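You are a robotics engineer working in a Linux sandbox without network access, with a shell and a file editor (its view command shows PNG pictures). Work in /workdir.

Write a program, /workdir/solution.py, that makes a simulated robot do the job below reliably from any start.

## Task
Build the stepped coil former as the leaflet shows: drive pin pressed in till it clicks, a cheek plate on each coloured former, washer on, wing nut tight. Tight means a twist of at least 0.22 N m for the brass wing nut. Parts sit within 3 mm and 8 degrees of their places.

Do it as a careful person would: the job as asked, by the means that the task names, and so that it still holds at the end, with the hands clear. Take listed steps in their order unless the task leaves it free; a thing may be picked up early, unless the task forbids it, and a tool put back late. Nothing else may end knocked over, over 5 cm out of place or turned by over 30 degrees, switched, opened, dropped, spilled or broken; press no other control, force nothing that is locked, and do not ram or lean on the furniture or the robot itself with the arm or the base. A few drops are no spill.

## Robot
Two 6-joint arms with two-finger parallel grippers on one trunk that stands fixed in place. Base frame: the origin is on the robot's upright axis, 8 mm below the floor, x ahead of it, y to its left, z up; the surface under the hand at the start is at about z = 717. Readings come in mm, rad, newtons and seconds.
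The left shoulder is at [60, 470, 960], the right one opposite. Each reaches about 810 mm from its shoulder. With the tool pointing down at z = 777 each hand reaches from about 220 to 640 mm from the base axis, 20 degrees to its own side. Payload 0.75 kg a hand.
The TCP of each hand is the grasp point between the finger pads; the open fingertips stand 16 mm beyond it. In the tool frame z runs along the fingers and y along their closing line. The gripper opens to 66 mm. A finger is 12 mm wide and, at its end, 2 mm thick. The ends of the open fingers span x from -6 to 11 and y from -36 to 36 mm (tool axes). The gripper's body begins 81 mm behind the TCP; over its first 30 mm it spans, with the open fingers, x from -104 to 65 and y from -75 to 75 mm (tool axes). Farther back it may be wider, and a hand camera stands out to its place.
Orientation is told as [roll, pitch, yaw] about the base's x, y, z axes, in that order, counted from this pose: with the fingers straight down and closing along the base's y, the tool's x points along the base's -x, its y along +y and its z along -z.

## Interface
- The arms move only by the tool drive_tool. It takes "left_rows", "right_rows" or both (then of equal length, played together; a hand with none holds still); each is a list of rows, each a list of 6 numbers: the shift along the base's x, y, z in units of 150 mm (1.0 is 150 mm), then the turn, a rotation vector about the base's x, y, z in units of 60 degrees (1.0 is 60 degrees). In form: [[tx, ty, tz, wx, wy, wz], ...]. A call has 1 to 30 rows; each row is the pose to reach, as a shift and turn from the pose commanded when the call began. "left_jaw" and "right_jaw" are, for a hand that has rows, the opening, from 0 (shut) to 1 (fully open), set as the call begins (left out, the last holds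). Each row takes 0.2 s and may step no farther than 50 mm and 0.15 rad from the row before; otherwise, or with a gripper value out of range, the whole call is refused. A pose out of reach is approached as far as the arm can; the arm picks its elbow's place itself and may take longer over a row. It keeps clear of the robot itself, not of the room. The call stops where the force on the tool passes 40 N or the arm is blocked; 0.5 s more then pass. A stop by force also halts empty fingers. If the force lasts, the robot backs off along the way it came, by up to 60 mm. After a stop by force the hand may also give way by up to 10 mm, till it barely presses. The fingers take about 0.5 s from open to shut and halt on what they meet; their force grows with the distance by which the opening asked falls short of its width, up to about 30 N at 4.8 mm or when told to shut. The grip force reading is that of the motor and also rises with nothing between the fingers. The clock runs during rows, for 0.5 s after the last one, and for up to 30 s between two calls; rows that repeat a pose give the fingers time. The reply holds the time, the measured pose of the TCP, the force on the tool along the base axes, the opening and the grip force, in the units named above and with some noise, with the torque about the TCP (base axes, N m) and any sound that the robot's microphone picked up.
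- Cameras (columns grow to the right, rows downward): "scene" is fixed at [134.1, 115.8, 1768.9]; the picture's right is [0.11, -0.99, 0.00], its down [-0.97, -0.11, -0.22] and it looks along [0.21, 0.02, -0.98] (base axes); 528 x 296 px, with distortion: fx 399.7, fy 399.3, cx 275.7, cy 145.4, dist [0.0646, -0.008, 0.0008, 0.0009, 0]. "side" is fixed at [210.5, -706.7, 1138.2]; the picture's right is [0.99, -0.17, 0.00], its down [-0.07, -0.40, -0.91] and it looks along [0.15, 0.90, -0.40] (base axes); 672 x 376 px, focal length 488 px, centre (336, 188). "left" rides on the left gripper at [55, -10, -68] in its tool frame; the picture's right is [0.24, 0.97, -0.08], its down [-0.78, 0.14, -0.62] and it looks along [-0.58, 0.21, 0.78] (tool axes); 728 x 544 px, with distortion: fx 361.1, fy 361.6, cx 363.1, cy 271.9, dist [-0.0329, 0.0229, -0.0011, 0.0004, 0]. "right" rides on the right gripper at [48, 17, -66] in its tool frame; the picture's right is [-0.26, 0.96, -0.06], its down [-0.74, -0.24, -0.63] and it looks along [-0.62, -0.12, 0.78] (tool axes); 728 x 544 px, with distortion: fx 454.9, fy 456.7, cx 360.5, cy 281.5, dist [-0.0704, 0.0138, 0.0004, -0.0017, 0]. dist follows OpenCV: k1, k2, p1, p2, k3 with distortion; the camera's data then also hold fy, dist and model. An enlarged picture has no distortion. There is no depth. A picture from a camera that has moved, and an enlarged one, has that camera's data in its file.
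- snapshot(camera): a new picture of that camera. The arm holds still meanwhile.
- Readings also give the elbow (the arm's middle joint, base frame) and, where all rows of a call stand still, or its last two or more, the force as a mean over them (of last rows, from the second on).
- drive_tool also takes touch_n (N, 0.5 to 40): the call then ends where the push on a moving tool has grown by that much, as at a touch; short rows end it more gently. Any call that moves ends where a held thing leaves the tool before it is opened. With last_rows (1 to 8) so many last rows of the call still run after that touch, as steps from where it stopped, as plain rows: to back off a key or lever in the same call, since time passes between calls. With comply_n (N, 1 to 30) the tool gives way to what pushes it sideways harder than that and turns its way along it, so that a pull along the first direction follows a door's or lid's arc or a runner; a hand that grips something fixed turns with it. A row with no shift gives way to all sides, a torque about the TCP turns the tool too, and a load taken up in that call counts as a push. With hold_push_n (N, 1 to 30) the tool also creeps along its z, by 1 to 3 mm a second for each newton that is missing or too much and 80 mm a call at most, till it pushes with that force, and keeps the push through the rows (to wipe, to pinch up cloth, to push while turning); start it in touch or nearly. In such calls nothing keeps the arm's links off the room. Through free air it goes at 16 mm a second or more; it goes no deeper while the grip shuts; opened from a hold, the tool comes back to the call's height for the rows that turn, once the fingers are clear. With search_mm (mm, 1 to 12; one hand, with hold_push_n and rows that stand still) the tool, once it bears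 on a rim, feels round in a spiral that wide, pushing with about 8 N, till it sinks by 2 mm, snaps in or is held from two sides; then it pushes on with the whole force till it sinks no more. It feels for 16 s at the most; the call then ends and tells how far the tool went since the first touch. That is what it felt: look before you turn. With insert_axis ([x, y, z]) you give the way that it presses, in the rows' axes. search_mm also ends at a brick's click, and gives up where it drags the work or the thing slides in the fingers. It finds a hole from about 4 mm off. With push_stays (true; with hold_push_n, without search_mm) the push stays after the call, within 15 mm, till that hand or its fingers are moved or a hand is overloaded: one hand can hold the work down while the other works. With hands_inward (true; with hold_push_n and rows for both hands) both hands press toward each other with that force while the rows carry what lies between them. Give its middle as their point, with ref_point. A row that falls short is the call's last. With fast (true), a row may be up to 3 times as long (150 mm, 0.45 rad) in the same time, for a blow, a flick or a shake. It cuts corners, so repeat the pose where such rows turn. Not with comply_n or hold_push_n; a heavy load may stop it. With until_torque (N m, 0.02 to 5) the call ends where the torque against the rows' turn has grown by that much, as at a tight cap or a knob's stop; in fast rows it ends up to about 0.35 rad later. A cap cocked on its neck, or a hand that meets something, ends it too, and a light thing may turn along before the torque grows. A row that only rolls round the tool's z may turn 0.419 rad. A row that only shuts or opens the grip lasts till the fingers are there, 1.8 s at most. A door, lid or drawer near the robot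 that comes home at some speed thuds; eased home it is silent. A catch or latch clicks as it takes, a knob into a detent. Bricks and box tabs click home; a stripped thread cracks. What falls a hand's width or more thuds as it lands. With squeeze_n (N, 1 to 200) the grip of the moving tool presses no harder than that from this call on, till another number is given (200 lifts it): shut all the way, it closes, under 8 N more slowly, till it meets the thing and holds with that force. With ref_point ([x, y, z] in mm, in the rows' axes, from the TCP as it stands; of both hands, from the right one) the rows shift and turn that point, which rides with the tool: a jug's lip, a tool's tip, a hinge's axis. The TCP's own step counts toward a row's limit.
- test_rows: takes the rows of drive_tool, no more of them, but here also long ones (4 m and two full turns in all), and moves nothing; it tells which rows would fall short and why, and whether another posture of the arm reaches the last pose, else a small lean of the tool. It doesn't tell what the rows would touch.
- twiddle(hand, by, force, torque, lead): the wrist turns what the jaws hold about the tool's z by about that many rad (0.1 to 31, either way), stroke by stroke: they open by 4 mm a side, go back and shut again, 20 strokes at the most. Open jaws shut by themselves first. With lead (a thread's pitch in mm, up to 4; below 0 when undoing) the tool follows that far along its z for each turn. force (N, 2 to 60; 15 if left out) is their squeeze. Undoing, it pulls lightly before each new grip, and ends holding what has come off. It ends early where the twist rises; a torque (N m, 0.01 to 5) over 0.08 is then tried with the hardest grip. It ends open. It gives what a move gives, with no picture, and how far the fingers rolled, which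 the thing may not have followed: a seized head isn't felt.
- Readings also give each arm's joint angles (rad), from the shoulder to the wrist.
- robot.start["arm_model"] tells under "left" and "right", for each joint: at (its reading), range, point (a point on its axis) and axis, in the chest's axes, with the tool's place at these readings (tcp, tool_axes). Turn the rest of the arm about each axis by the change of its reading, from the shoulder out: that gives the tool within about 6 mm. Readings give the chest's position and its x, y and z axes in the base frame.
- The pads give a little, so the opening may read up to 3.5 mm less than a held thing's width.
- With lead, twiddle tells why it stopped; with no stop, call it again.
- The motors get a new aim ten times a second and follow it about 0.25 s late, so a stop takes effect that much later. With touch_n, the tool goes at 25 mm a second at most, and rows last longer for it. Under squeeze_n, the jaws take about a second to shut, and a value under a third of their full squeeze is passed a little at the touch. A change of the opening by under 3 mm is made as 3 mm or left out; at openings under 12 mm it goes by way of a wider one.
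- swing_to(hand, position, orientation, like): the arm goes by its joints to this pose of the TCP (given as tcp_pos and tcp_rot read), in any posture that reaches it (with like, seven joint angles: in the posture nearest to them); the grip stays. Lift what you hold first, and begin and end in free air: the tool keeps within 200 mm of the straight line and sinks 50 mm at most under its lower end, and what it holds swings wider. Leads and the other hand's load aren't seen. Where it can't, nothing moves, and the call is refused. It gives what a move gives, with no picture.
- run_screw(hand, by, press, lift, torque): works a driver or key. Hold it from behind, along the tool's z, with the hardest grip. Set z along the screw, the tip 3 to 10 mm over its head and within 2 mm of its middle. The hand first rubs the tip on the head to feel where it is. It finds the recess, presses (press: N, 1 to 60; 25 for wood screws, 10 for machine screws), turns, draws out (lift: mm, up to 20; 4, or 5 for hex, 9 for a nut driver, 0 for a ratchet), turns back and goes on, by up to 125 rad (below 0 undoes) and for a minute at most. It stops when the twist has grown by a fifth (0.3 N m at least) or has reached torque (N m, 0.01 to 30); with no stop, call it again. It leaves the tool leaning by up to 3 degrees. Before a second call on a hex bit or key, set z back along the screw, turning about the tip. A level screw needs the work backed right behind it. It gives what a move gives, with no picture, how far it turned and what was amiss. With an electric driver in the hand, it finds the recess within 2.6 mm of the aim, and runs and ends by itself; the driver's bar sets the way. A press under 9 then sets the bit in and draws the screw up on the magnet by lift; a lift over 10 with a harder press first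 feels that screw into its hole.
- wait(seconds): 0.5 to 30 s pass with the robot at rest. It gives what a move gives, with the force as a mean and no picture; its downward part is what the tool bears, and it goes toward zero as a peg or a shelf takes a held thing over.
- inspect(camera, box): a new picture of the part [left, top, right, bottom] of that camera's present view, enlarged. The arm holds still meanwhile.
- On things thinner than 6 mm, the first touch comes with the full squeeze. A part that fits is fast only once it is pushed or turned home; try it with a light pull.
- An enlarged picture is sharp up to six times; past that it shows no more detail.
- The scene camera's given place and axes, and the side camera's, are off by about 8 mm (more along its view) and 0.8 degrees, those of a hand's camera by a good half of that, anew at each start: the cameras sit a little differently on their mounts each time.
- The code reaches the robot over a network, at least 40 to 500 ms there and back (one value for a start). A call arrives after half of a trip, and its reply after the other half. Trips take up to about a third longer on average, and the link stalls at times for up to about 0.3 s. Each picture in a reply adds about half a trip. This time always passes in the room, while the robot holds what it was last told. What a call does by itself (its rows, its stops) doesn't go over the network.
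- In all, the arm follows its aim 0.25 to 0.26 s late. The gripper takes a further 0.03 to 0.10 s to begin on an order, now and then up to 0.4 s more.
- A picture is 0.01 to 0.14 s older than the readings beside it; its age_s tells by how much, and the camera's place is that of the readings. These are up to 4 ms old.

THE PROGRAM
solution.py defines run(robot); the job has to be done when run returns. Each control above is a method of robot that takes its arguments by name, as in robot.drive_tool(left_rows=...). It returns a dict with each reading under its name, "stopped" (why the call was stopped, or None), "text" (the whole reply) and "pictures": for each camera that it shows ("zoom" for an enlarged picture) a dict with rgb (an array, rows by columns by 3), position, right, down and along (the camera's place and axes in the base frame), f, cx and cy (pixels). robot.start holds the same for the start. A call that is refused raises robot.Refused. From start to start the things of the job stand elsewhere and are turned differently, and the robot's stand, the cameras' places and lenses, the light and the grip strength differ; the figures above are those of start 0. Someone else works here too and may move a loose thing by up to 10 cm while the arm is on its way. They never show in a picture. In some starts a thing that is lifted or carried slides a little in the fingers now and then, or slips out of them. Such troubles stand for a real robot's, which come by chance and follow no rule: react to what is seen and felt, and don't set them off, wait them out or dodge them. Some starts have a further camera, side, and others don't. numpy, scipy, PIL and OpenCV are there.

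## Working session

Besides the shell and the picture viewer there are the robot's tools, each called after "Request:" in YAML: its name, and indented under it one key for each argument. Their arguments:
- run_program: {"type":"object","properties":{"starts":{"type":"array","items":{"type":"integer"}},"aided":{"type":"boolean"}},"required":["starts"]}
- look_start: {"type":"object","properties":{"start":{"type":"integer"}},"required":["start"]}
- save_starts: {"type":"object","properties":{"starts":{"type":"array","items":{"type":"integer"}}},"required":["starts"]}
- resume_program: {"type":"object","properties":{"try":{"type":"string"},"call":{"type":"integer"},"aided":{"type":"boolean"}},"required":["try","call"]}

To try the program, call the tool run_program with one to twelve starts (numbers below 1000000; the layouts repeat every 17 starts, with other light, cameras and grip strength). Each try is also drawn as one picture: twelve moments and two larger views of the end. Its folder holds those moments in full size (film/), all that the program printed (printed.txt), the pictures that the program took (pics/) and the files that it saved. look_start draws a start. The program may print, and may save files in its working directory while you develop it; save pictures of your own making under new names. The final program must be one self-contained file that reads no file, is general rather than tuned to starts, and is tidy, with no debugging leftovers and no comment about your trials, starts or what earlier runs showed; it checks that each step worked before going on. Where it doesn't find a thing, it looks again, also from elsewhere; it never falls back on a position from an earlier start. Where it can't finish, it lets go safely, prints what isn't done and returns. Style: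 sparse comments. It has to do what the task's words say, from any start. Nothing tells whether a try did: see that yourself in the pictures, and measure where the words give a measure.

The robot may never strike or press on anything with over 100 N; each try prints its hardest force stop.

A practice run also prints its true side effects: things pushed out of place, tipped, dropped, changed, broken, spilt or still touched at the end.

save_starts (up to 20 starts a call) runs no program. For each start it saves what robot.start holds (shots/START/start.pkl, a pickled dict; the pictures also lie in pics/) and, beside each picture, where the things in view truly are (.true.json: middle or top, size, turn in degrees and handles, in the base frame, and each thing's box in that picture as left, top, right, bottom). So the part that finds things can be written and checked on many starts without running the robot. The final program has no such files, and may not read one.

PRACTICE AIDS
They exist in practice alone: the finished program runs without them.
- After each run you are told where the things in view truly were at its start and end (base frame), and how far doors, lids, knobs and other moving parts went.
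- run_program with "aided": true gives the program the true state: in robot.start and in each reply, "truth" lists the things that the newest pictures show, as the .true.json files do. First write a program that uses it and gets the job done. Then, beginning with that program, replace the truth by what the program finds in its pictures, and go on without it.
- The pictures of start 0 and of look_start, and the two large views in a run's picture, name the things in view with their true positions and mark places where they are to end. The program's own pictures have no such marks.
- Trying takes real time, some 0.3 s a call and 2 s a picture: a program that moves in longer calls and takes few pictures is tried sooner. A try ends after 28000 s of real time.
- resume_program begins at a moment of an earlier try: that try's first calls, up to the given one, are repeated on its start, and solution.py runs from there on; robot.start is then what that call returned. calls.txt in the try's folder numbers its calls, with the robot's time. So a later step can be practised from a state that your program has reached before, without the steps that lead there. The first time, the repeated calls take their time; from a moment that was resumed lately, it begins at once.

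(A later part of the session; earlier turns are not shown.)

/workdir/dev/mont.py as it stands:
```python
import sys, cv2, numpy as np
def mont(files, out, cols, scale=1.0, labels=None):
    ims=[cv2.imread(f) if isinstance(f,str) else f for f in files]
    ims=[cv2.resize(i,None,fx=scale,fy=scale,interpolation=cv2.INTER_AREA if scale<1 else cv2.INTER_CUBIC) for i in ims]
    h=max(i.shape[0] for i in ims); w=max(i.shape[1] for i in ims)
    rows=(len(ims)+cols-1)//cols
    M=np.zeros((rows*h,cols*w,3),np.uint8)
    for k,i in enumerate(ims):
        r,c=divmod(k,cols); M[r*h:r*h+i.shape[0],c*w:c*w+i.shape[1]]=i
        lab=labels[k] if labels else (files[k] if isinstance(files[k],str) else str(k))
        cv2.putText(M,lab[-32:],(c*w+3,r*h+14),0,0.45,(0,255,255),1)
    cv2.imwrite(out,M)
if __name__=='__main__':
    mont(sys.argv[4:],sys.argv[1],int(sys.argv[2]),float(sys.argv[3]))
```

Request:
run_program:
  starts: [0,5]
  aided: true

```text
start 0: the program ran to its end; ended at 166 s after 176 calls; force stops 0; side effects: none; picture: runs/004_start0/film.png
truly, at the start (base frame, mm): mandrel foot middle [371.0, 133.0, 777.0], turned 21.0 degrees; white former middle [279.0, 23.0, 731.0], turned -151.0 degrees; brown cheek plate middle [357.0, 507.0, 737.0], turned 4.0 degrees; blue former middle [382.0, 17.0, 731.0], turned -143.0 degrees; brown cheek plate middle [364.0, 417.0, 737.0], turned 4.0 degrees; green former middle [308.0, -109.0, 731.0], turned -61.0 degrees; brown cheek plate middle [371.0, 326.0, 737.0], turned 4.0 degrees; yellow former middle [305.0, -230.0, 723.0], turned -146.0 degrees; brown cheek plate middle [228.0, 499.0, 737.0], turned 12.0 degrees; red former middle [362.0, -98.0, 731.0], turned 142.0 degrees;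 brown cheek plate middle [241.0, 407.0, 737.0], turned -176.0 degrees; wide washer middle [248.0, 317.0, 736.0], turned 92.0 degrees; drive pin middle [305.0, -175.0, 770.0], turned 123.0 degrees; brass wing nut middle [249.0, -136.0, 736.0], turned 75.0 degrees; former board middle [337.0, -76.0, 732.0], turned -92.0 degrees; cheek board middle [303.0, 412.0, 726.0], turned -86.0 degrees
truly, at the end (base frame, mm): mandrel foot middle [371.0, 133.0, 777.0], turned 21.0 degrees; white former middle [279.0, 23.0, 731.0], turned -151.0 degrees; brown cheek plate middle [357.0, 507.0, 737.0], turned 4.0 degrees; blue former middle [382.0, 17.0, 731.0], turned -143.0 degrees; brown cheek plate middle [364.0, 417.0, 737.0], turned 4.0 degrees; green former middle [308.0, -109.0, 731.0], turned -61.0 degrees; brown cheek plate middle [371.0, 326.0, 737.0], turned 4.0 degrees; yellow former middle [305.0, -230.0, 723.0], turned -146.0 degrees; brown cheek plate middle [228.0, 499.0, 737.0], turned 12.0 degrees; red former middle [362.0, -98.0, 731.0], turned 142.0 degrees; brown cheek plate middle [241.0, 407.0, 737.0], turned -176.0 degrees; wide washer middle [248.0, 317.0, 736.0], turned 92.0 degrees; drive pin middle [305.0, -175.0, 770.0], turned 123.0 degrees; brass wing nut middle [249.0, -136.0, 736.0], turned 75.0 degrees; cheek board middle [303.0, 412.0, 726.0], turned -86.0 degrees; copper wire middle [563.0, 565.0, 726.0]

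start 5: the program ran to its end; ended at 194 s after 176 calls; force stops 0; side effects: none; picture: runs/004_start5/film.png
truly, at the start (base frame, mm): mandrel foot middle [514.0, 4.0, 765.0], turned -131.0 degrees; white former middle [368.0, -150.0, 716.0], turned 132.0 degrees; brown cheek plate middle [464.0, 365.0, 721.0], turned -9.0 degrees; blue former middle [495.0, -154.0, 716.0], turned -123.0 degrees; brown cheek plate middle [451.0, 281.0, 721.0], turned -9.0 degrees; green former middle [340.0, -239.0, 716.0], turned -71.0 degrees; brown cheek plate middle [438.0, 197.0, 721.0], turned -9.0 degrees; yellow former middle [455.0, -334.0, 716.0], turned 37.0 degrees; brown cheek plate middle [343.0, 384.0, 721.0], turned -9.0 degrees; red former middle [468.0, -242.0, 716.0], turned 3.0 degrees; brown cheek plate middle [326.0, 302.0, 721.0], turned -161.0 degrees; wide washer middle [317.0, 217.0, 720.0], turned -80.0 degrees; drive pin middle [369.0, -295.0, 757.0], turned 99.0 degrees; brass wing nut middle [370.0, -355.0, 721.0], turned 1.0 degrees; former board middle [407.0, -235.0, 717.0], turned -96.0 degrees; cheek board middle [391.0, 290.0, 711.0], turned -99.0 degrees
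truly, at the end (base frame, mm): mandrel foot middle [442.0, 8.0, 765.0], turned -138.0 degrees; white former middle [368.0, -150.0, 716.0], turned 132.0 degrees; brown cheek plate middle [464.0, 365.0, 721.0], turned -9.0 degrees; blue former middle [495.0, -154.0, 716.0], turned -123.0 degrees; brown cheek plate middle [451.0, 281.0, 721.0], turned -9.0 degrees; green former middle [340.0, -239.0, 716.0], turned -71.0 degrees; brown cheek plate middle [438.0, 197.0, 721.0], turned -9.0 degrees; yellow former middle [455.0, -334.0, 716.0], turned 37.0 degrees; brown cheek plate middle [343.0, 384.0, 721.0], turned -9.0 degrees; red former middle [468.0, -242.0, 716.0], turned 3.0 degrees; brown cheek plate middle [326.0, 302.0, 721.0], turned -161.0 degrees; wide washer middle [317.0, 217.0, 720.0], turned -80.0 degrees; drive pin middle [369.0, -295.0, 757.0], turned 99.0 degrees; brass wing nut middle [370.0, -355.0, 721.0], turned 1.0 degrees; former board middle [407.0, -235.0, 717.0], turned -96.0 degrees; cheek board middle [391.0, 290.0, 711.0], turned -99.0 degrees
```

```bash
cd /workdir; for d in $(ls -d runs/* | tail -2); do ls $d; cat $d/printed.txt | cut -c1-220; done
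```

```text
calls.txt
film
film.png
pics
printed.txt
rec.pkl
solution.py
calls.txt
film
film.png
pics
printed.txt
rec.pkl
solution.py
```

```bash
cd /workdir; cat > dev/showrec.py <<'E'
import sys,pickle,cv2
from mont import mont
d=pickle.load(open(sys.argv[1]+'/rec.pkl','rb'))['log']
idx=eval(sys.argv[2]); 
mont([d[i]['pic']['rgb'][...,::-1].copy() for i in idx],sys.argv[3],int(sys.argv[4]),float(sys.argv[5]),[f"{i} {d[i]['tag']} {d[i]['h']}" for i in idx])
print(len(d))
E
python3 dev/showrec.py runs/004_start5 "[0,1,2,3,4,12,14,16,18,20,21,25,41,48,49,50,51,53,58,87]" v/m1.png 5 0.53
```

```text
88
```

View /workdir/v/m1.png

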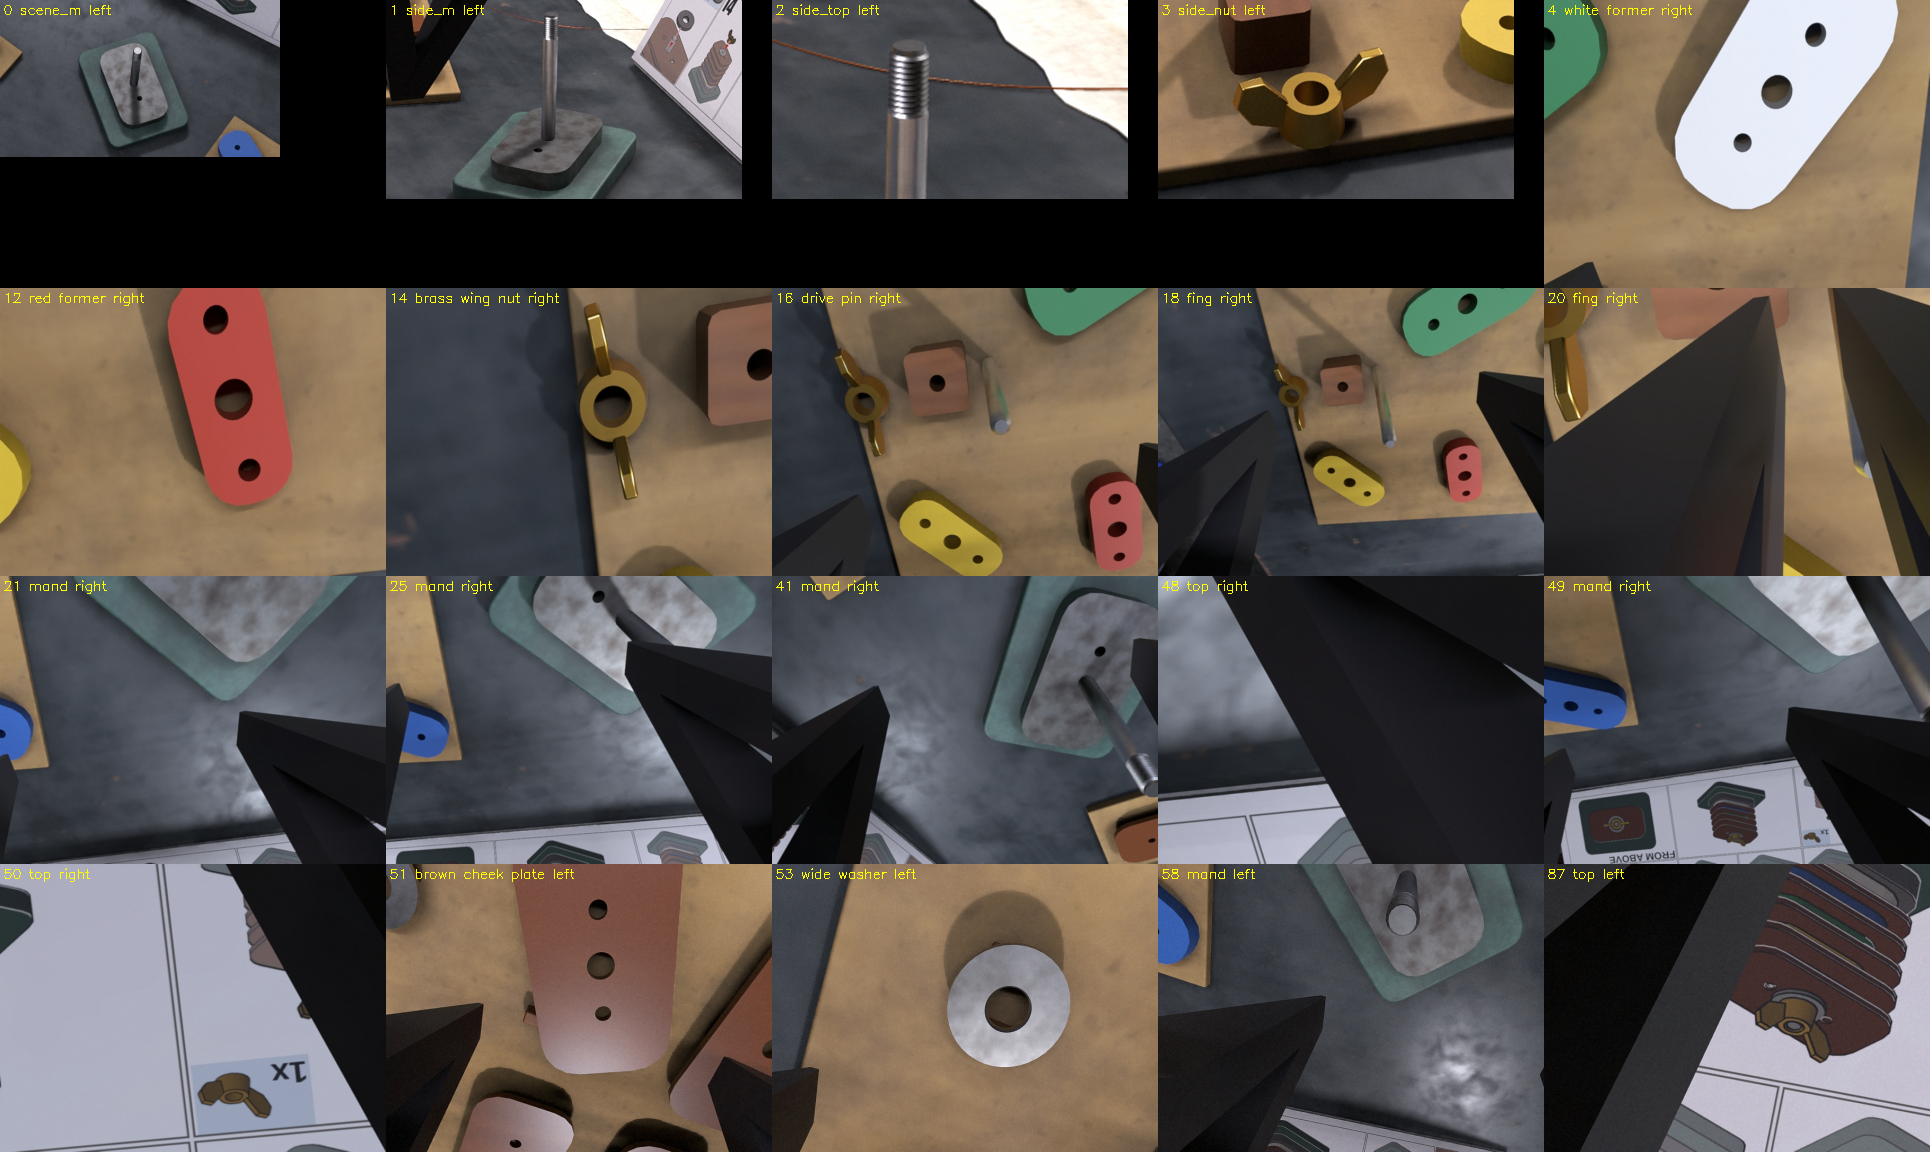

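```bash
cd /workdir; python3 dev/showrec.py runs/004_start0 "[2,3,62,85,86,87]" v/m1.png 3 0.9
```

```text
88
```

View /workdir/v/m1.png

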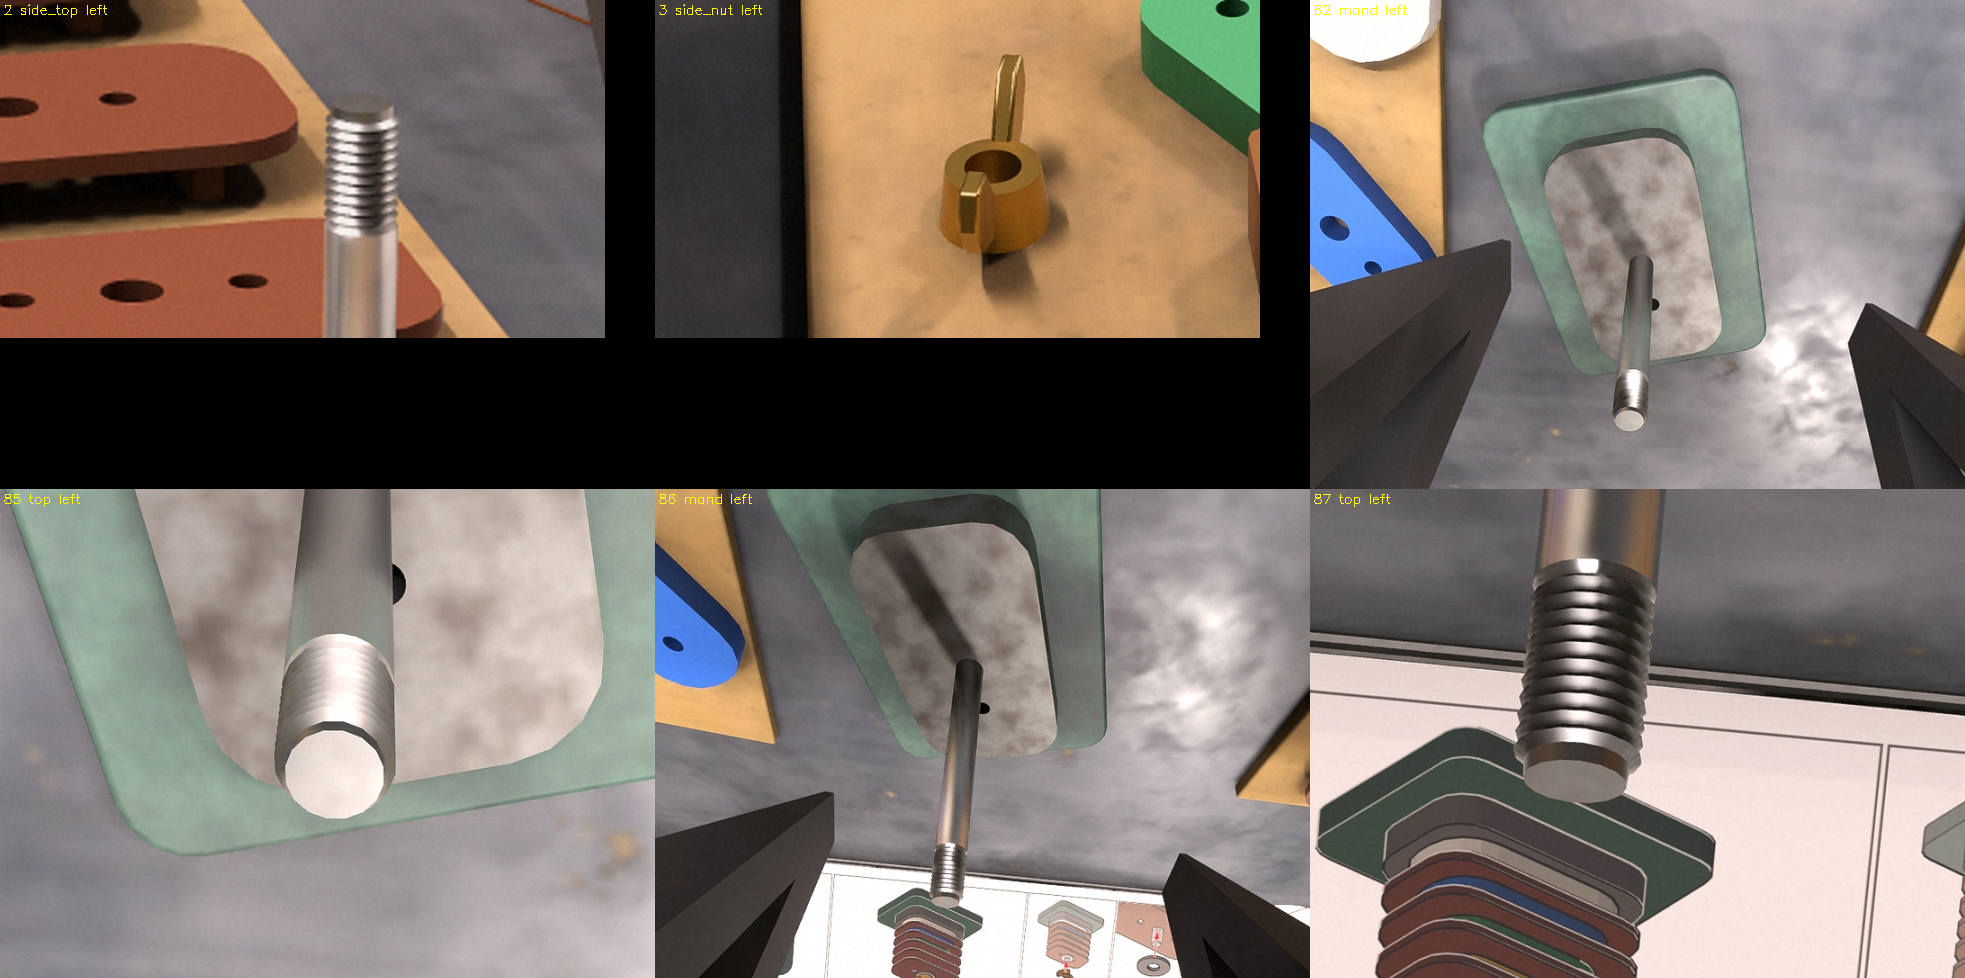

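```bash
cd /workdir; cat > dev/vis0.py <<'E'
import numpy as np, cv2
from scipy.spatial.transform import Rotation as Rot
np.set_printoptions(precision=2,suppress=True,linewidth=200)

def unit(v):
    v = np.asarray(v, float)
    return v / (np.linalg.norm(v, axis=-1, keepdims=True) + 1e-12)
def pose(p=(0, 0, 0), R=None):
    T = np.eye(4); T[:3, 3] = p
    if R is not None: T[:3, :3] = R
    return T
def turn(x=0.0, y=0.0, z=0.0):
    return pose(R=Rot.from_rotvec([x, y, z]).as_matrix())
def apply(T, P): return np.asarray(P, float) @ T[:3, :3].T + T[:3, 3]
def rotvec(T): return Rot.from_matrix(T[:3, :3]).as_rotvec()
inv = np.linalg.inv

class Picture:
    def __init__(self, d):
        self.rgb = np.ascontiguousarray(d['rgb'], np.float32)
        self.h, self.w = self.rgb.shape[:2]
        self.f, self.c = d['f'], np.array([d['cx'], d['cy']]) - OFF
        self.read = pose(d['position'], Rot.from_matrix(np.c_[d['right'], d['down'], d['along']]).as_matrix())
        self.soft = cv2.GaussianBlur(self.rgb, (0, 0), 0.9)
    def pixels(self, P):
        return self.f * P[..., :2] / np.maximum(P[..., 2:], 1.0) + self.c
    def rays(self, uv):
        uv = (np.asarray(uv, float) - self.c) / self.f
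        return np.concatenate([uv, np.ones_like(uv[..., :1])], -1)
    def sample(self, uv, img=None):
        uv = uv.astype(np.float32)
        return cv2.remap(self.soft if img is None else img, uv[..., 0], uv[..., 1], cv2.INTER_LINEAR, borderMode=cv2.BORDER_REPLICATE)
    def inside(self, uv, m=2):
        return (uv[..., 0] > m) & (uv[..., 1] > m) & (uv[..., 0] < self.w - 1 - m) & (uv[..., 1] < self.h - 1 - m)
OFF=0.5
def rectify(pic, T, half, step):
    g = np.arange(-half, half + 1e-6, step)
    X, Y = np.meshgrid(g, g)
    P = apply(T, np.stack([X, Y, 0 * X], -1))
    uv = pic.pixels(P)
    k = pic.f * step / max(T[2, 3], 30)
    img = cv2.GaussianBlur(pic.rgb, (0, 0), max(0.6, 0.45 * k))
    return pic.sample(uv, img), pic.inside(uv) & (P[..., 2] > 10)
E
cat > dev/t1.py <<'E'
from vis0 import *
import pickle
from mont import mont
d=pickle.load(open('runs/004_start0/rec.pkl','rb')); log=d['log']; T={t['name']:t for t in d['start']['truth']}
ims=[]
for i in [5,7,9,11,13,52,15,54]:
    e=log[i]; t=T[e['tag']]; pic=Picture(e['pic'])
    W=pose([*t['centre'][:2],t['foot_top_z'][1]])@turn(z=np.radians(t['yaw']))
    im,ok=rectify(pic,inv(pic.read)@W,60,0.25); ims.append((im*ok[...,None])[...,::-1].astype(np.uint8))
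mont(ims,'v/m1.png',4)
for i in (5,7,62): print({k:v for k,v in log[i]['pic'].items() if k!='rgb'})
E
python3 dev/t1.py; grep -m3 inspect runs/004_start0/calls.txt
```

```text
{'position': array([204.7,  36.7, 906.1]), 'right': array([0.26, 0.96, 0.05]), 'down': array([ 0.74, -0.23,  0.63]), 'along': array([ 0.62, -0.13, -0.78]), 'f': 781.2, 'cx': 373.6, 'cy': 498.7, 'age_s': 0.109}
{'position': array([305.8,  31.6, 902.8]), 'right': array([0.26, 0.97, 0.04]), 'down': array([ 0.75, -0.23,  0.62]), 'along': array([ 0.61, -0.13, -0.78]), 'f': 824.4, 'cx': 375.2, 'cy': 490.8, 'age_s': 0.108}
{'position': array([267.1, 125.3, 941.9]), 'right': array([-0.24,  0.97,  0.09]), 'down': array([0.78, 0.13, 0.62]), 'along': array([ 0.58,  0.22, -0.78]), 'f': 620.6, 'cx': 466.1, 'cy': 391.4, 'age_s': 0.117}
3 5.0 s inspect
4 5.2 s inspect
5 5.4 s inspect
```

View /workdir/v/m1.png

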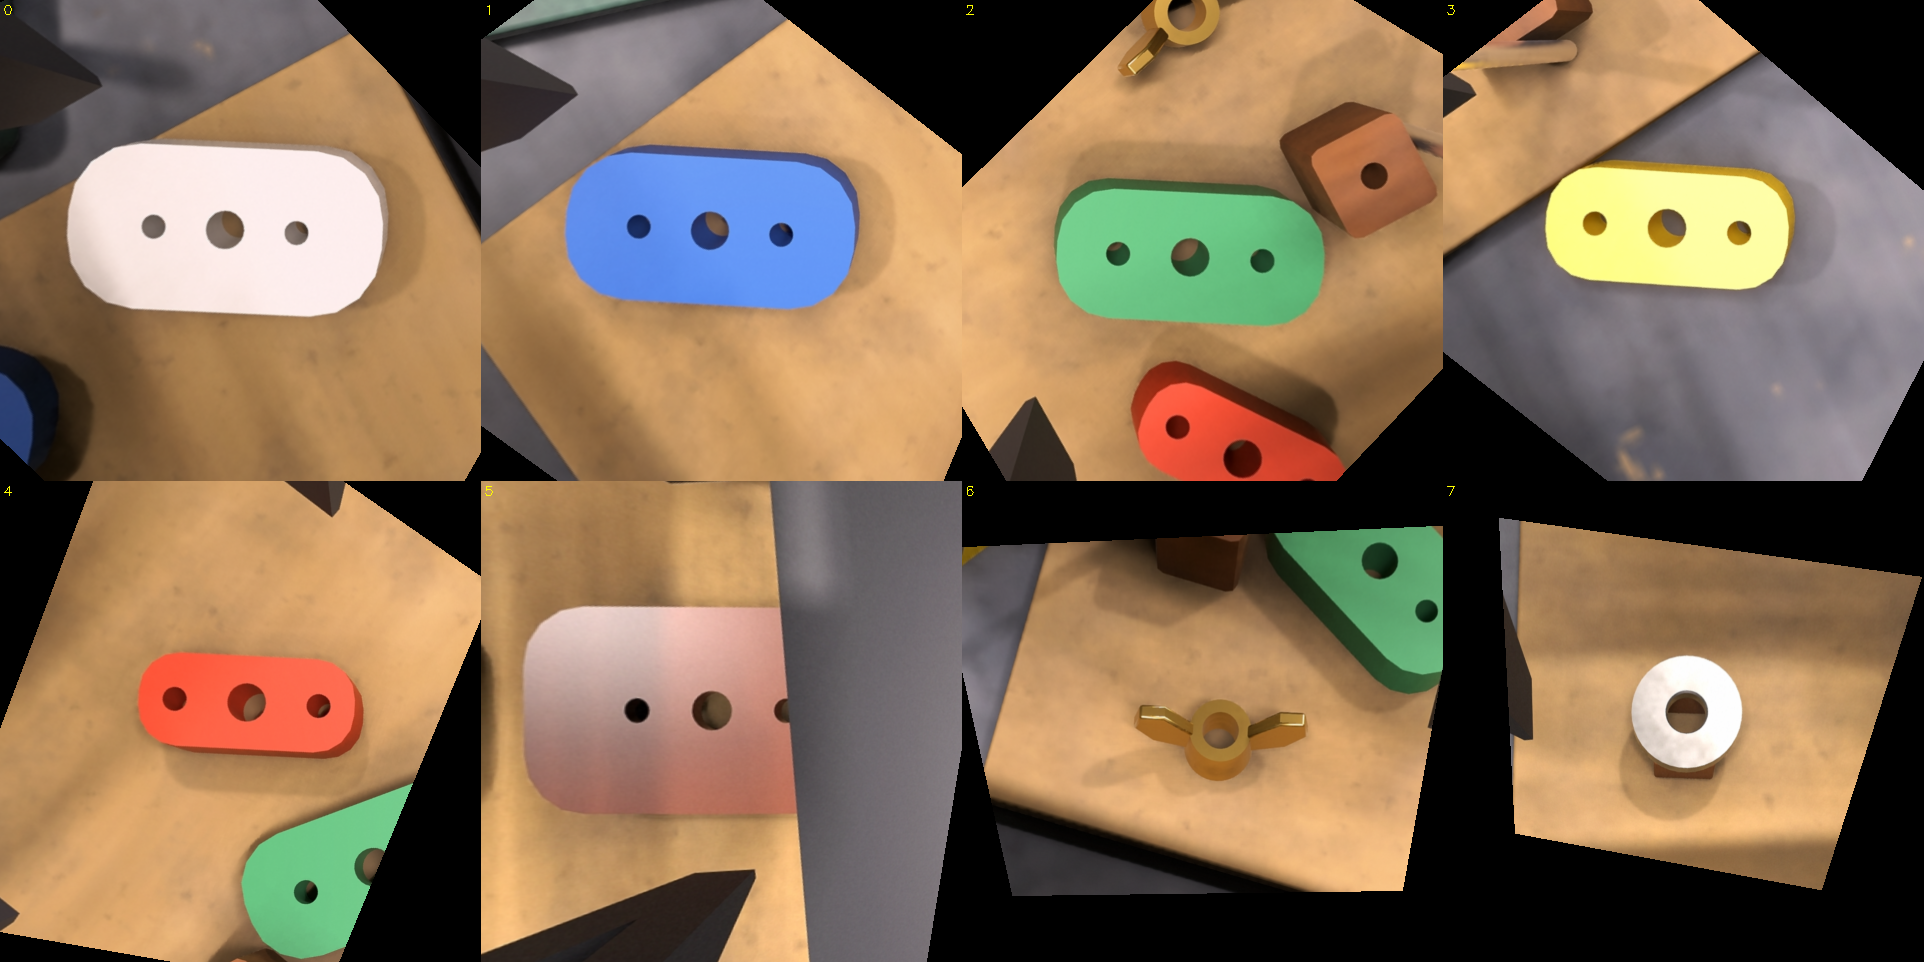

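```bash
cd /workdir; cat >> dev/vis0.py <<'E'

# rows: point(3), tangent(3), face normal a(3), face normal b(3), tube radius, group
def edges(X, T, a=(0, 0, 1), b=None, tube=0.0, group=0):
    X = np.asarray(X, float); n = len(X)
    cols = [X, T, a, a if b is None else b]
    return np.c_[np.hstack([np.broadcast_to(np.asarray(c, float), (n, 3)) for c in cols]), np.full(n, tube), np.full(n, group)]
def ring(r, z, x=0.0, n=24, group=0):
    a = (np.arange(n) + 0.5) * 2 * np.pi / n
    return edges(np.c_[x + r * np.cos(a), r * np.sin(a), np.full(n, z)], np.c_[-np.sin(a), np.cos(a), 0 * a], group=group)
def outline(L, W, r, z, seg=4, group=0, below=False, n=(16,8,2)):
    V = []
    for k, (sx, sy) in enumerate([(1, 1), (-1, 1), (-1, -1), (1, -1)]):
        a = (k + np.arange(seg + 1) / seg) * np.pi / 2
        V += list(np.c_[sx * (L / 2 - r) + r * np.cos(a), sy * (W / 2 - r) + r * np.sin(a), np.full(seg + 1, z)])
    out = []
    for i,(p, q) in enumerate(zip(V, V[1:] + V[:1])):
        m = n[2] if i%(seg+1)<seg else n[(i//(seg+1))%2]
        t = unit(q - p)
        out.append(edges(p + np.outer((np.arange(m) + 0.5) / m, q - p), t, (t[1], -t[0], 0) if below else (0, 0, 1), group=group))
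    return np.vstack(out)
def seen(pic, M, T):
    R = T[:3, :3]
    P, t = apply(T, M[:, :3]), M[:, 3:6] @ R.T
    P = P + M[:, 12:13] * unit(np.cross(t, P))
    v = -unit(P)
    facing = np.minimum(np.sum(M[:, 6:9] @ R.T * v, 1), np.sum(M[:, 9:12] @ R.T * v, 1))
    uv = pic.pixels(P)
    d = unit(pic.pixels(P + 0.1 * t) - uv)
    return P, uv, np.c_[d[:, 1], -d[:, 0]], ((facing > 0.06) | (M[:, 12] != 0)) & pic.inside(uv) & (P[:, 2] > 15)
def peaks(pic, uv, n, reach, keep=3):
    s = np.arange(-reach - 2, reach + 2.1)
    t = np.c_[-n[:, 1], n[:, 0]]
    line = uv[:, None] + s[None, :, None] * n[:, None]
    strips = [pic.sample(line + k * t[:, None]) for k in (-3, -1.5, 0, 1.5, 3)]
    prof = np.mean(strips, 0)
    g = np.linalg.norm(prof[:, 2:] - prof[:, :-2], axis=2) / 2
    g -= 0.7*np.linalg.norm(strips[4] + strips[3] - strips[1] - strips[0], axis=2)[:, 1:-1] / 9
    a, b, c = g[:, :-2], g[:, 1:-1], g[:, 2:]
    top = np.where((b >= a) & (b > c) & pic.inside(line[:, 2:-2]), b, 0)
    off = s[2:-2] + np.clip(0.5 * (a - c) / np.minimum(a - 2 * b + c, -1e-6), -0.5, 0.5)
    k = np.argsort(-top, 1)[:, :keep]
    return np.take_along_axis(off, k, 1), np.take_along_axis(top, k, 1)
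def fit(pic, M, T, reaches=(24, 12, 6, 3, 3), weak=2.0, full=False):
    T = T.copy()
    for reach in reaches:
        P, uv0, n, ok = seen(pic, M, T)
        if ok.sum()<10: return T,0,9
        off, power = peaks(pic, uv0, n, reach)
        trust = np.clip((power - weak) / 3, 0, 1) * (0.3 + 0.7*power / (power[:, :1] + 1e-6)) * ok[:, None]
        for sigma in np.geomspace(reach / 2, max(reach / 6, 0.6), 5):
            P, uv, _, _ = seen(pic, M, T)
            e = off - np.sum((uv - uv0) * n, 1)[:, None]
            w = trust / (1 + (e / sigma) ** 2) ** 2
            k = np.argmax(w, 1)[:, None]
            e, w = np.take_along_axis(e, k, 1)[:, 0], np.take_along_axis(w, k, 1)[:, 0]
            g = np.c_[n, -np.sum(n * P[:, :2], 1) / P[:, 2]] * (pic.f / P[:, 2:])
            J = np.c_[g, np.cross(P - T[:3, 3], g)]
            H = J.T @ (J * w[:, None]) + np.diag([1e-3] * 3 + [30] * 3) * sigma ** 2
            d = np.linalg.solve(H, J.T @ (w * e))
            T[:3, :3] = Rot.from_rotvec(d[3:]).as_matrix() @ T[:3, :3]; T[:3, 3] += d[:3]
    good=(np.abs(e)<1.5)&(w>0.003)&ok
    if full: return T,uv+e[:,None]*n,n,(np.abs(e)<full)&ok&(np.take_along_axis(trust,k,1)[:,0]>0.2)
    return T, good.sum()/ok.sum(), np.sqrt(np.mean(e[good]**2)) if good.any() else 9
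def scan(pic, M, plane, half, yaws, step=1.5, top=3):
    """M: flat edges lying in the plane z=0 of `plane` (camera frame)."""
    img, ok = rectify(pic, plane, half, step)
    gx, gy = cv2.Sobel(img, -1, 1, 0) / 8, cv2.Sobel(img, -1, 0, 1) / 8
    xx, yy, xy = (gx * gx).sum(2), (gy * gy).sum(2), (gx * gy).sum(2)
    mag = np.sqrt(xx + yy) * cv2.erode(ok.astype(np.uint8), np.ones((3, 3)))
    ang = np.arctan2(2 * xy, xx - yy) / 2
    power = mag ** 2 / (mag ** 2 + 64)
    pad = int(np.abs(M[:, :2]).max() * 1.6 / step) + 2
    maps = []
    for k in range(12):
        m = (power * np.cos(ang - k * np.pi / 12) ** 8).astype(np.float32)
        maps.append(np.pad(cv2.GaussianBlur(cv2.dilate(m, np.ones((3, 3))), (0, 0), 0.8), pad))
    n = len(mag); found = []
    for yaw in yaws:
      for sc in (0.94,1,1.06):
        Z = turn(z=yaw); p = np.round(apply(Z, M[:, :3])[:, :2] *sc/ step).astype(int) + pad
        k = np.round((np.arctan2(M[:, 4], M[:, 3]) + yaw + np.pi / 2) / (np.pi / 12)).astype(int) % 12
        acc = np.zeros((n, n), np.float32)
        for (x, y), j in zip(p, k): acc += maps[j][y:y + n, x:x + n]
        y, x = np.unravel_index(np.argmax(acc), acc.shape)
        T=plane @ pose([x * step - half, y * step - half, 0]) @ Z
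        T[:3,3]/=sc
        found.append((acc[y, x] / len(M), T))
    return sorted(found, key=lambda c: -c[0])[:top]
def draw(pic,M,T,im=None):
    im=pic.rgb[...,::-1].astype(np.uint8).copy() if im is None else im
    P,uv,n,ok=seen(pic,M,T)
    for u in uv[ok]: cv2.circle(im,tuple(np.round(u*16).astype(int)),20,(255,0,255),-1,cv2.LINE_AA,4)
    return im
E
cat > dev/t2.py <<'E'
from vis0 import *
import pickle
from mont import mont
from scipy.optimize import least_squares
def bundle(obs,mk,g0,free,its=4):
    g=np.array(g0,float)
    for it in range(its):
        M=mk(g); cs=[]
        for o in obs:
            o[1],uv,n,ok=fit(o[0],M,o[1],(12,8,5) if it<2 else (5,3),full=6 if it<2 else 2); cs.append((uv,n,ok))
        def res(x):
            gg=g.copy(); gg[free]=x[:len(free)]; M=mk(gg); r=[]
            for k,(o,(uv,n,ok)) in enumerate(zip(obs,cs)):
                d=x[len(free)+6*k:][:6]
                r.append(np.sum((seen(o[0],M,o[1]@pose(d[:3])@turn(*d[3:]))[1]-uv)*n,1)[ok])
            return np.concatenate(r)
        s=least_squares(res,np.r_[g[free],np.zeros(6*len(obs))],loss='soft_l1',f_scale=0.5,x_scale='jac',max_nfev=15)
        g[free]=s.x[:len(free)]
        for k,o in enumerate(obs):
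            d=s.x[len(free)+6*k:][:6]; o[1]=o[1]@pose(d[:3])@turn(*d[3:])
    return g,np.sqrt(np.mean(s.fun**2)),len(s.fun)
def plate(g): return np.vstack([outline(g[0],g[1],g[2],0,n=(16,3,2)),ring(g[3],0),ring(g[4],0,g[5],16),ring(g[4],0,-g[5],16),outline(g[0],g[1],g[2],-g[6],n=(16,3,2),below=True)])
if __name__=='__main__':
  ims=[]
  for run in ['004_start0','004_start5']:
    d=pickle.load(open(f'runs/{run}/rec.pkl','rb')); log=d['log']; T={t['name']:t for t in d['start']['truth']}
    for idx,g0 in [((4,5),(88,46,20)),((6,7),(81,41,18)),((8,9),(74,36,16)),((10,11),(67,31,14)),((12,13),(60,26,12)),((51,),(100,56,18))]:
        g0=[*g0,5.25,3.3,20,12 if g0[0]<99 else 4]; obs=[]
        for i in idx:
            e=log[i]; t=T[e['tag']]; pic=Picture(e['pic'])
            W=pose([*t['centre'][:2],t['foot_top_z'][1]])@turn(z=np.radians(t['yaw']))
            M=plate(g0); c=scan(pic,M[M[:,2]==0][::2],inv(pic.read)@W,80,np.radians([-6,-3,0,3,6]))
            obs.append([pic,fit(pic,M,c[0][1])[0]])
        g,rms,n=bundle(obs,plate,g0,[0,1,2,3,4,6])
        print(e['tag'],g,round(rms,2),n,[np.degrees(rotvec(W@inv(o[1])@inv(o[0].read))) for o in obs])
        ims.append(draw(obs[-1][0],plate(g),obs[-1][1]))
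  mont(ims,'v/m1.png',4,0.6)
E
time python3 dev/t2.py
```

```text
white former [88.11 46.13 19.37  5.28  3.28 20.   11.79] 0.05 263 [array([ 0.71,  0.22, -2.49]), array([ 0.68,  0.4 , -2.56])]
blue former [81.09 41.09 17.27  5.29  3.28 20.   11.85] 0.05 287 [array([ 0.88,  0.15, -3.06]), array([ 0.8 ,  0.22, -3.16])]
green former [74.06 36.09 15.16  5.29  3.29 20.   11.74] 0.05 290 [array([ 0.73, -0.01, -2.53]), array([ 0.7 , -0.03, -2.61])]
yellow former [67.12 31.12 13.07  5.29  3.3  20.   11.93] 0.07 294 [array([ 0.7 , -0.13, -3.61]), array([ 0.62, -0.05, -3.64])]
red former [60.06 26.06 10.94  5.3   3.3  20.   11.83] 0.06 268 [array([ 0.85, -0.17, -2.73]), array([ 0.66, -0.03, -2.77])]
brown cheek plate [  100.12    56.11    16.02     5.3      3.29    20.   25207.17] 0.11 115 [array([-0.66,  1.24, -0.09])]
white former [88.19 46.22 19.44  5.24  3.24 20.   11.48] 0.09 258 [array([-0.8 ,  1.67, -3.36]), array([-1.17,  1.82, -3.4 ])]
blue former [81.15 41.18 17.32  5.24  3.24 20.   11.63] 0.08 277 [array([-0.58,  1.89, -2.62]), array([-0.74,  1.99, -2.76])]
green former [74.09 36.12 15.2   5.25  3.25 20.   11.68] 0.09 283 [array([-0.79,  2.03, -2.59]), array([-1.05,  1.82, -2.68])]
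yellow former [67.14 31.14 13.08  5.25  3.25 20.   11.54] 0.08 280 [array([-0.1 ,  1.84, -3.04]), array([-0.17,  1.93, -3.07])]
red former [60.14 26.06 11.02  5.26  3.25 20.   11.39] 0.09 256 [array([ 0.15,  1.72, -2.83]), array([-0.59,  1.7 , -2.91])]
brown cheek plate [100.2   56.06  16.06   5.29   3.28  20.   -80.26] 0.12 107 [array([-0.38, -2.46, -0.02])]
real	0m13.738s
user	0m13.616s
sys	0m0.272s
```

```bash
cd /workdir; cat > dev/t3.py <<'E'
from t2 import *
def rod(r,z0,z1,x=0,n=12):
    X=np.c_[np.full(n,x),np.zeros(n),np.linspace(z0,z1,n)]
    return np.vstack([edges(X,(0,0,1),tube=r),edges(X,(0,0,1),tube=-r)])
def mand(g):
    return np.vstack([outline(g[0],g[1],g[2],0),ring(g[3],0,g[4],16),outline(g[5],g[6],g[7],-g[8],seg=6),rod(g[9],5,75),ring(g[10],g[11]),outline(g[0],g[1],g[2],-g[12],below=True)])
g0=[96,56,16,3.1,20,130,100,12,15,5,4,102,14]
if __name__=='__main__':
    d=pickle.load(open(f'runs/004_start0/rec.pkl','rb')); log=d['log']; T={t['name']:t for t in d['start']['truth']}
    t=T['mandrel foot']; W=pose([*t['centre'][:2],t['foot_top_z'][0]+23])@turn(z=np.radians(t['yaw']))
    obs=[];ims=[]
    for i in [61,62,74,78,82,86,67]:
        pic=Picture(log[i]['pic']); M=mand(g0)
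        c=scan(pic,M[M[:,2]==0],inv(pic.read)@W,90,np.radians([-6,-3,0,3,6]))
        Tc,q,r=fit(pic,M[M[:,2]==0],c[0][1]); obs.append([pic,Tc]); print(c[0][0],q,r)
    top=lambda g:mand(g)[mand(g0)[:,2]==0]
    g,rms,n=bundle(obs,top,g0,[0,1,2,3]); print(g,rms,n)
    g,rms,n=bundle(obs,mand,g,[0,1,2,3,5,6,7,8,9,10,11,12],6); print(g,rms,n)
    mont([draw(o[0],mand(g),o[1]) for o in obs[:6]],'v/m1.png',3,0.9)
E
time python3 dev/t3.py
```

```text
0.79547864 0.84375 0.3301722910396626
0.8072016 0.8541666666666666 0.37648229918677295
0.83384365 0.90625 0.39740663857462066
0.8910339 0.8645833333333334 0.4617212296224433
0.83277076 0.8854166666666666 0.3961164225867269
0.7343162 0.8645833333333334 0.36663891009972854
0.830019 0.8958333333333334 0.49291079926543596
[ 99.9   57.99  16.02   3.07  20.   130.   100.    12.    15.     5.     4.   102.    14.  ] 0.21322354303707555 625
[100.16  58.12  16.08   3.05  20.   128.92  99.15  11.59  15.54   4.99   3.82 102.64  14.04] 0.5607319526615321 1577
real	0m23.752s
user	0m29.612s
sys	0m0.200s
```

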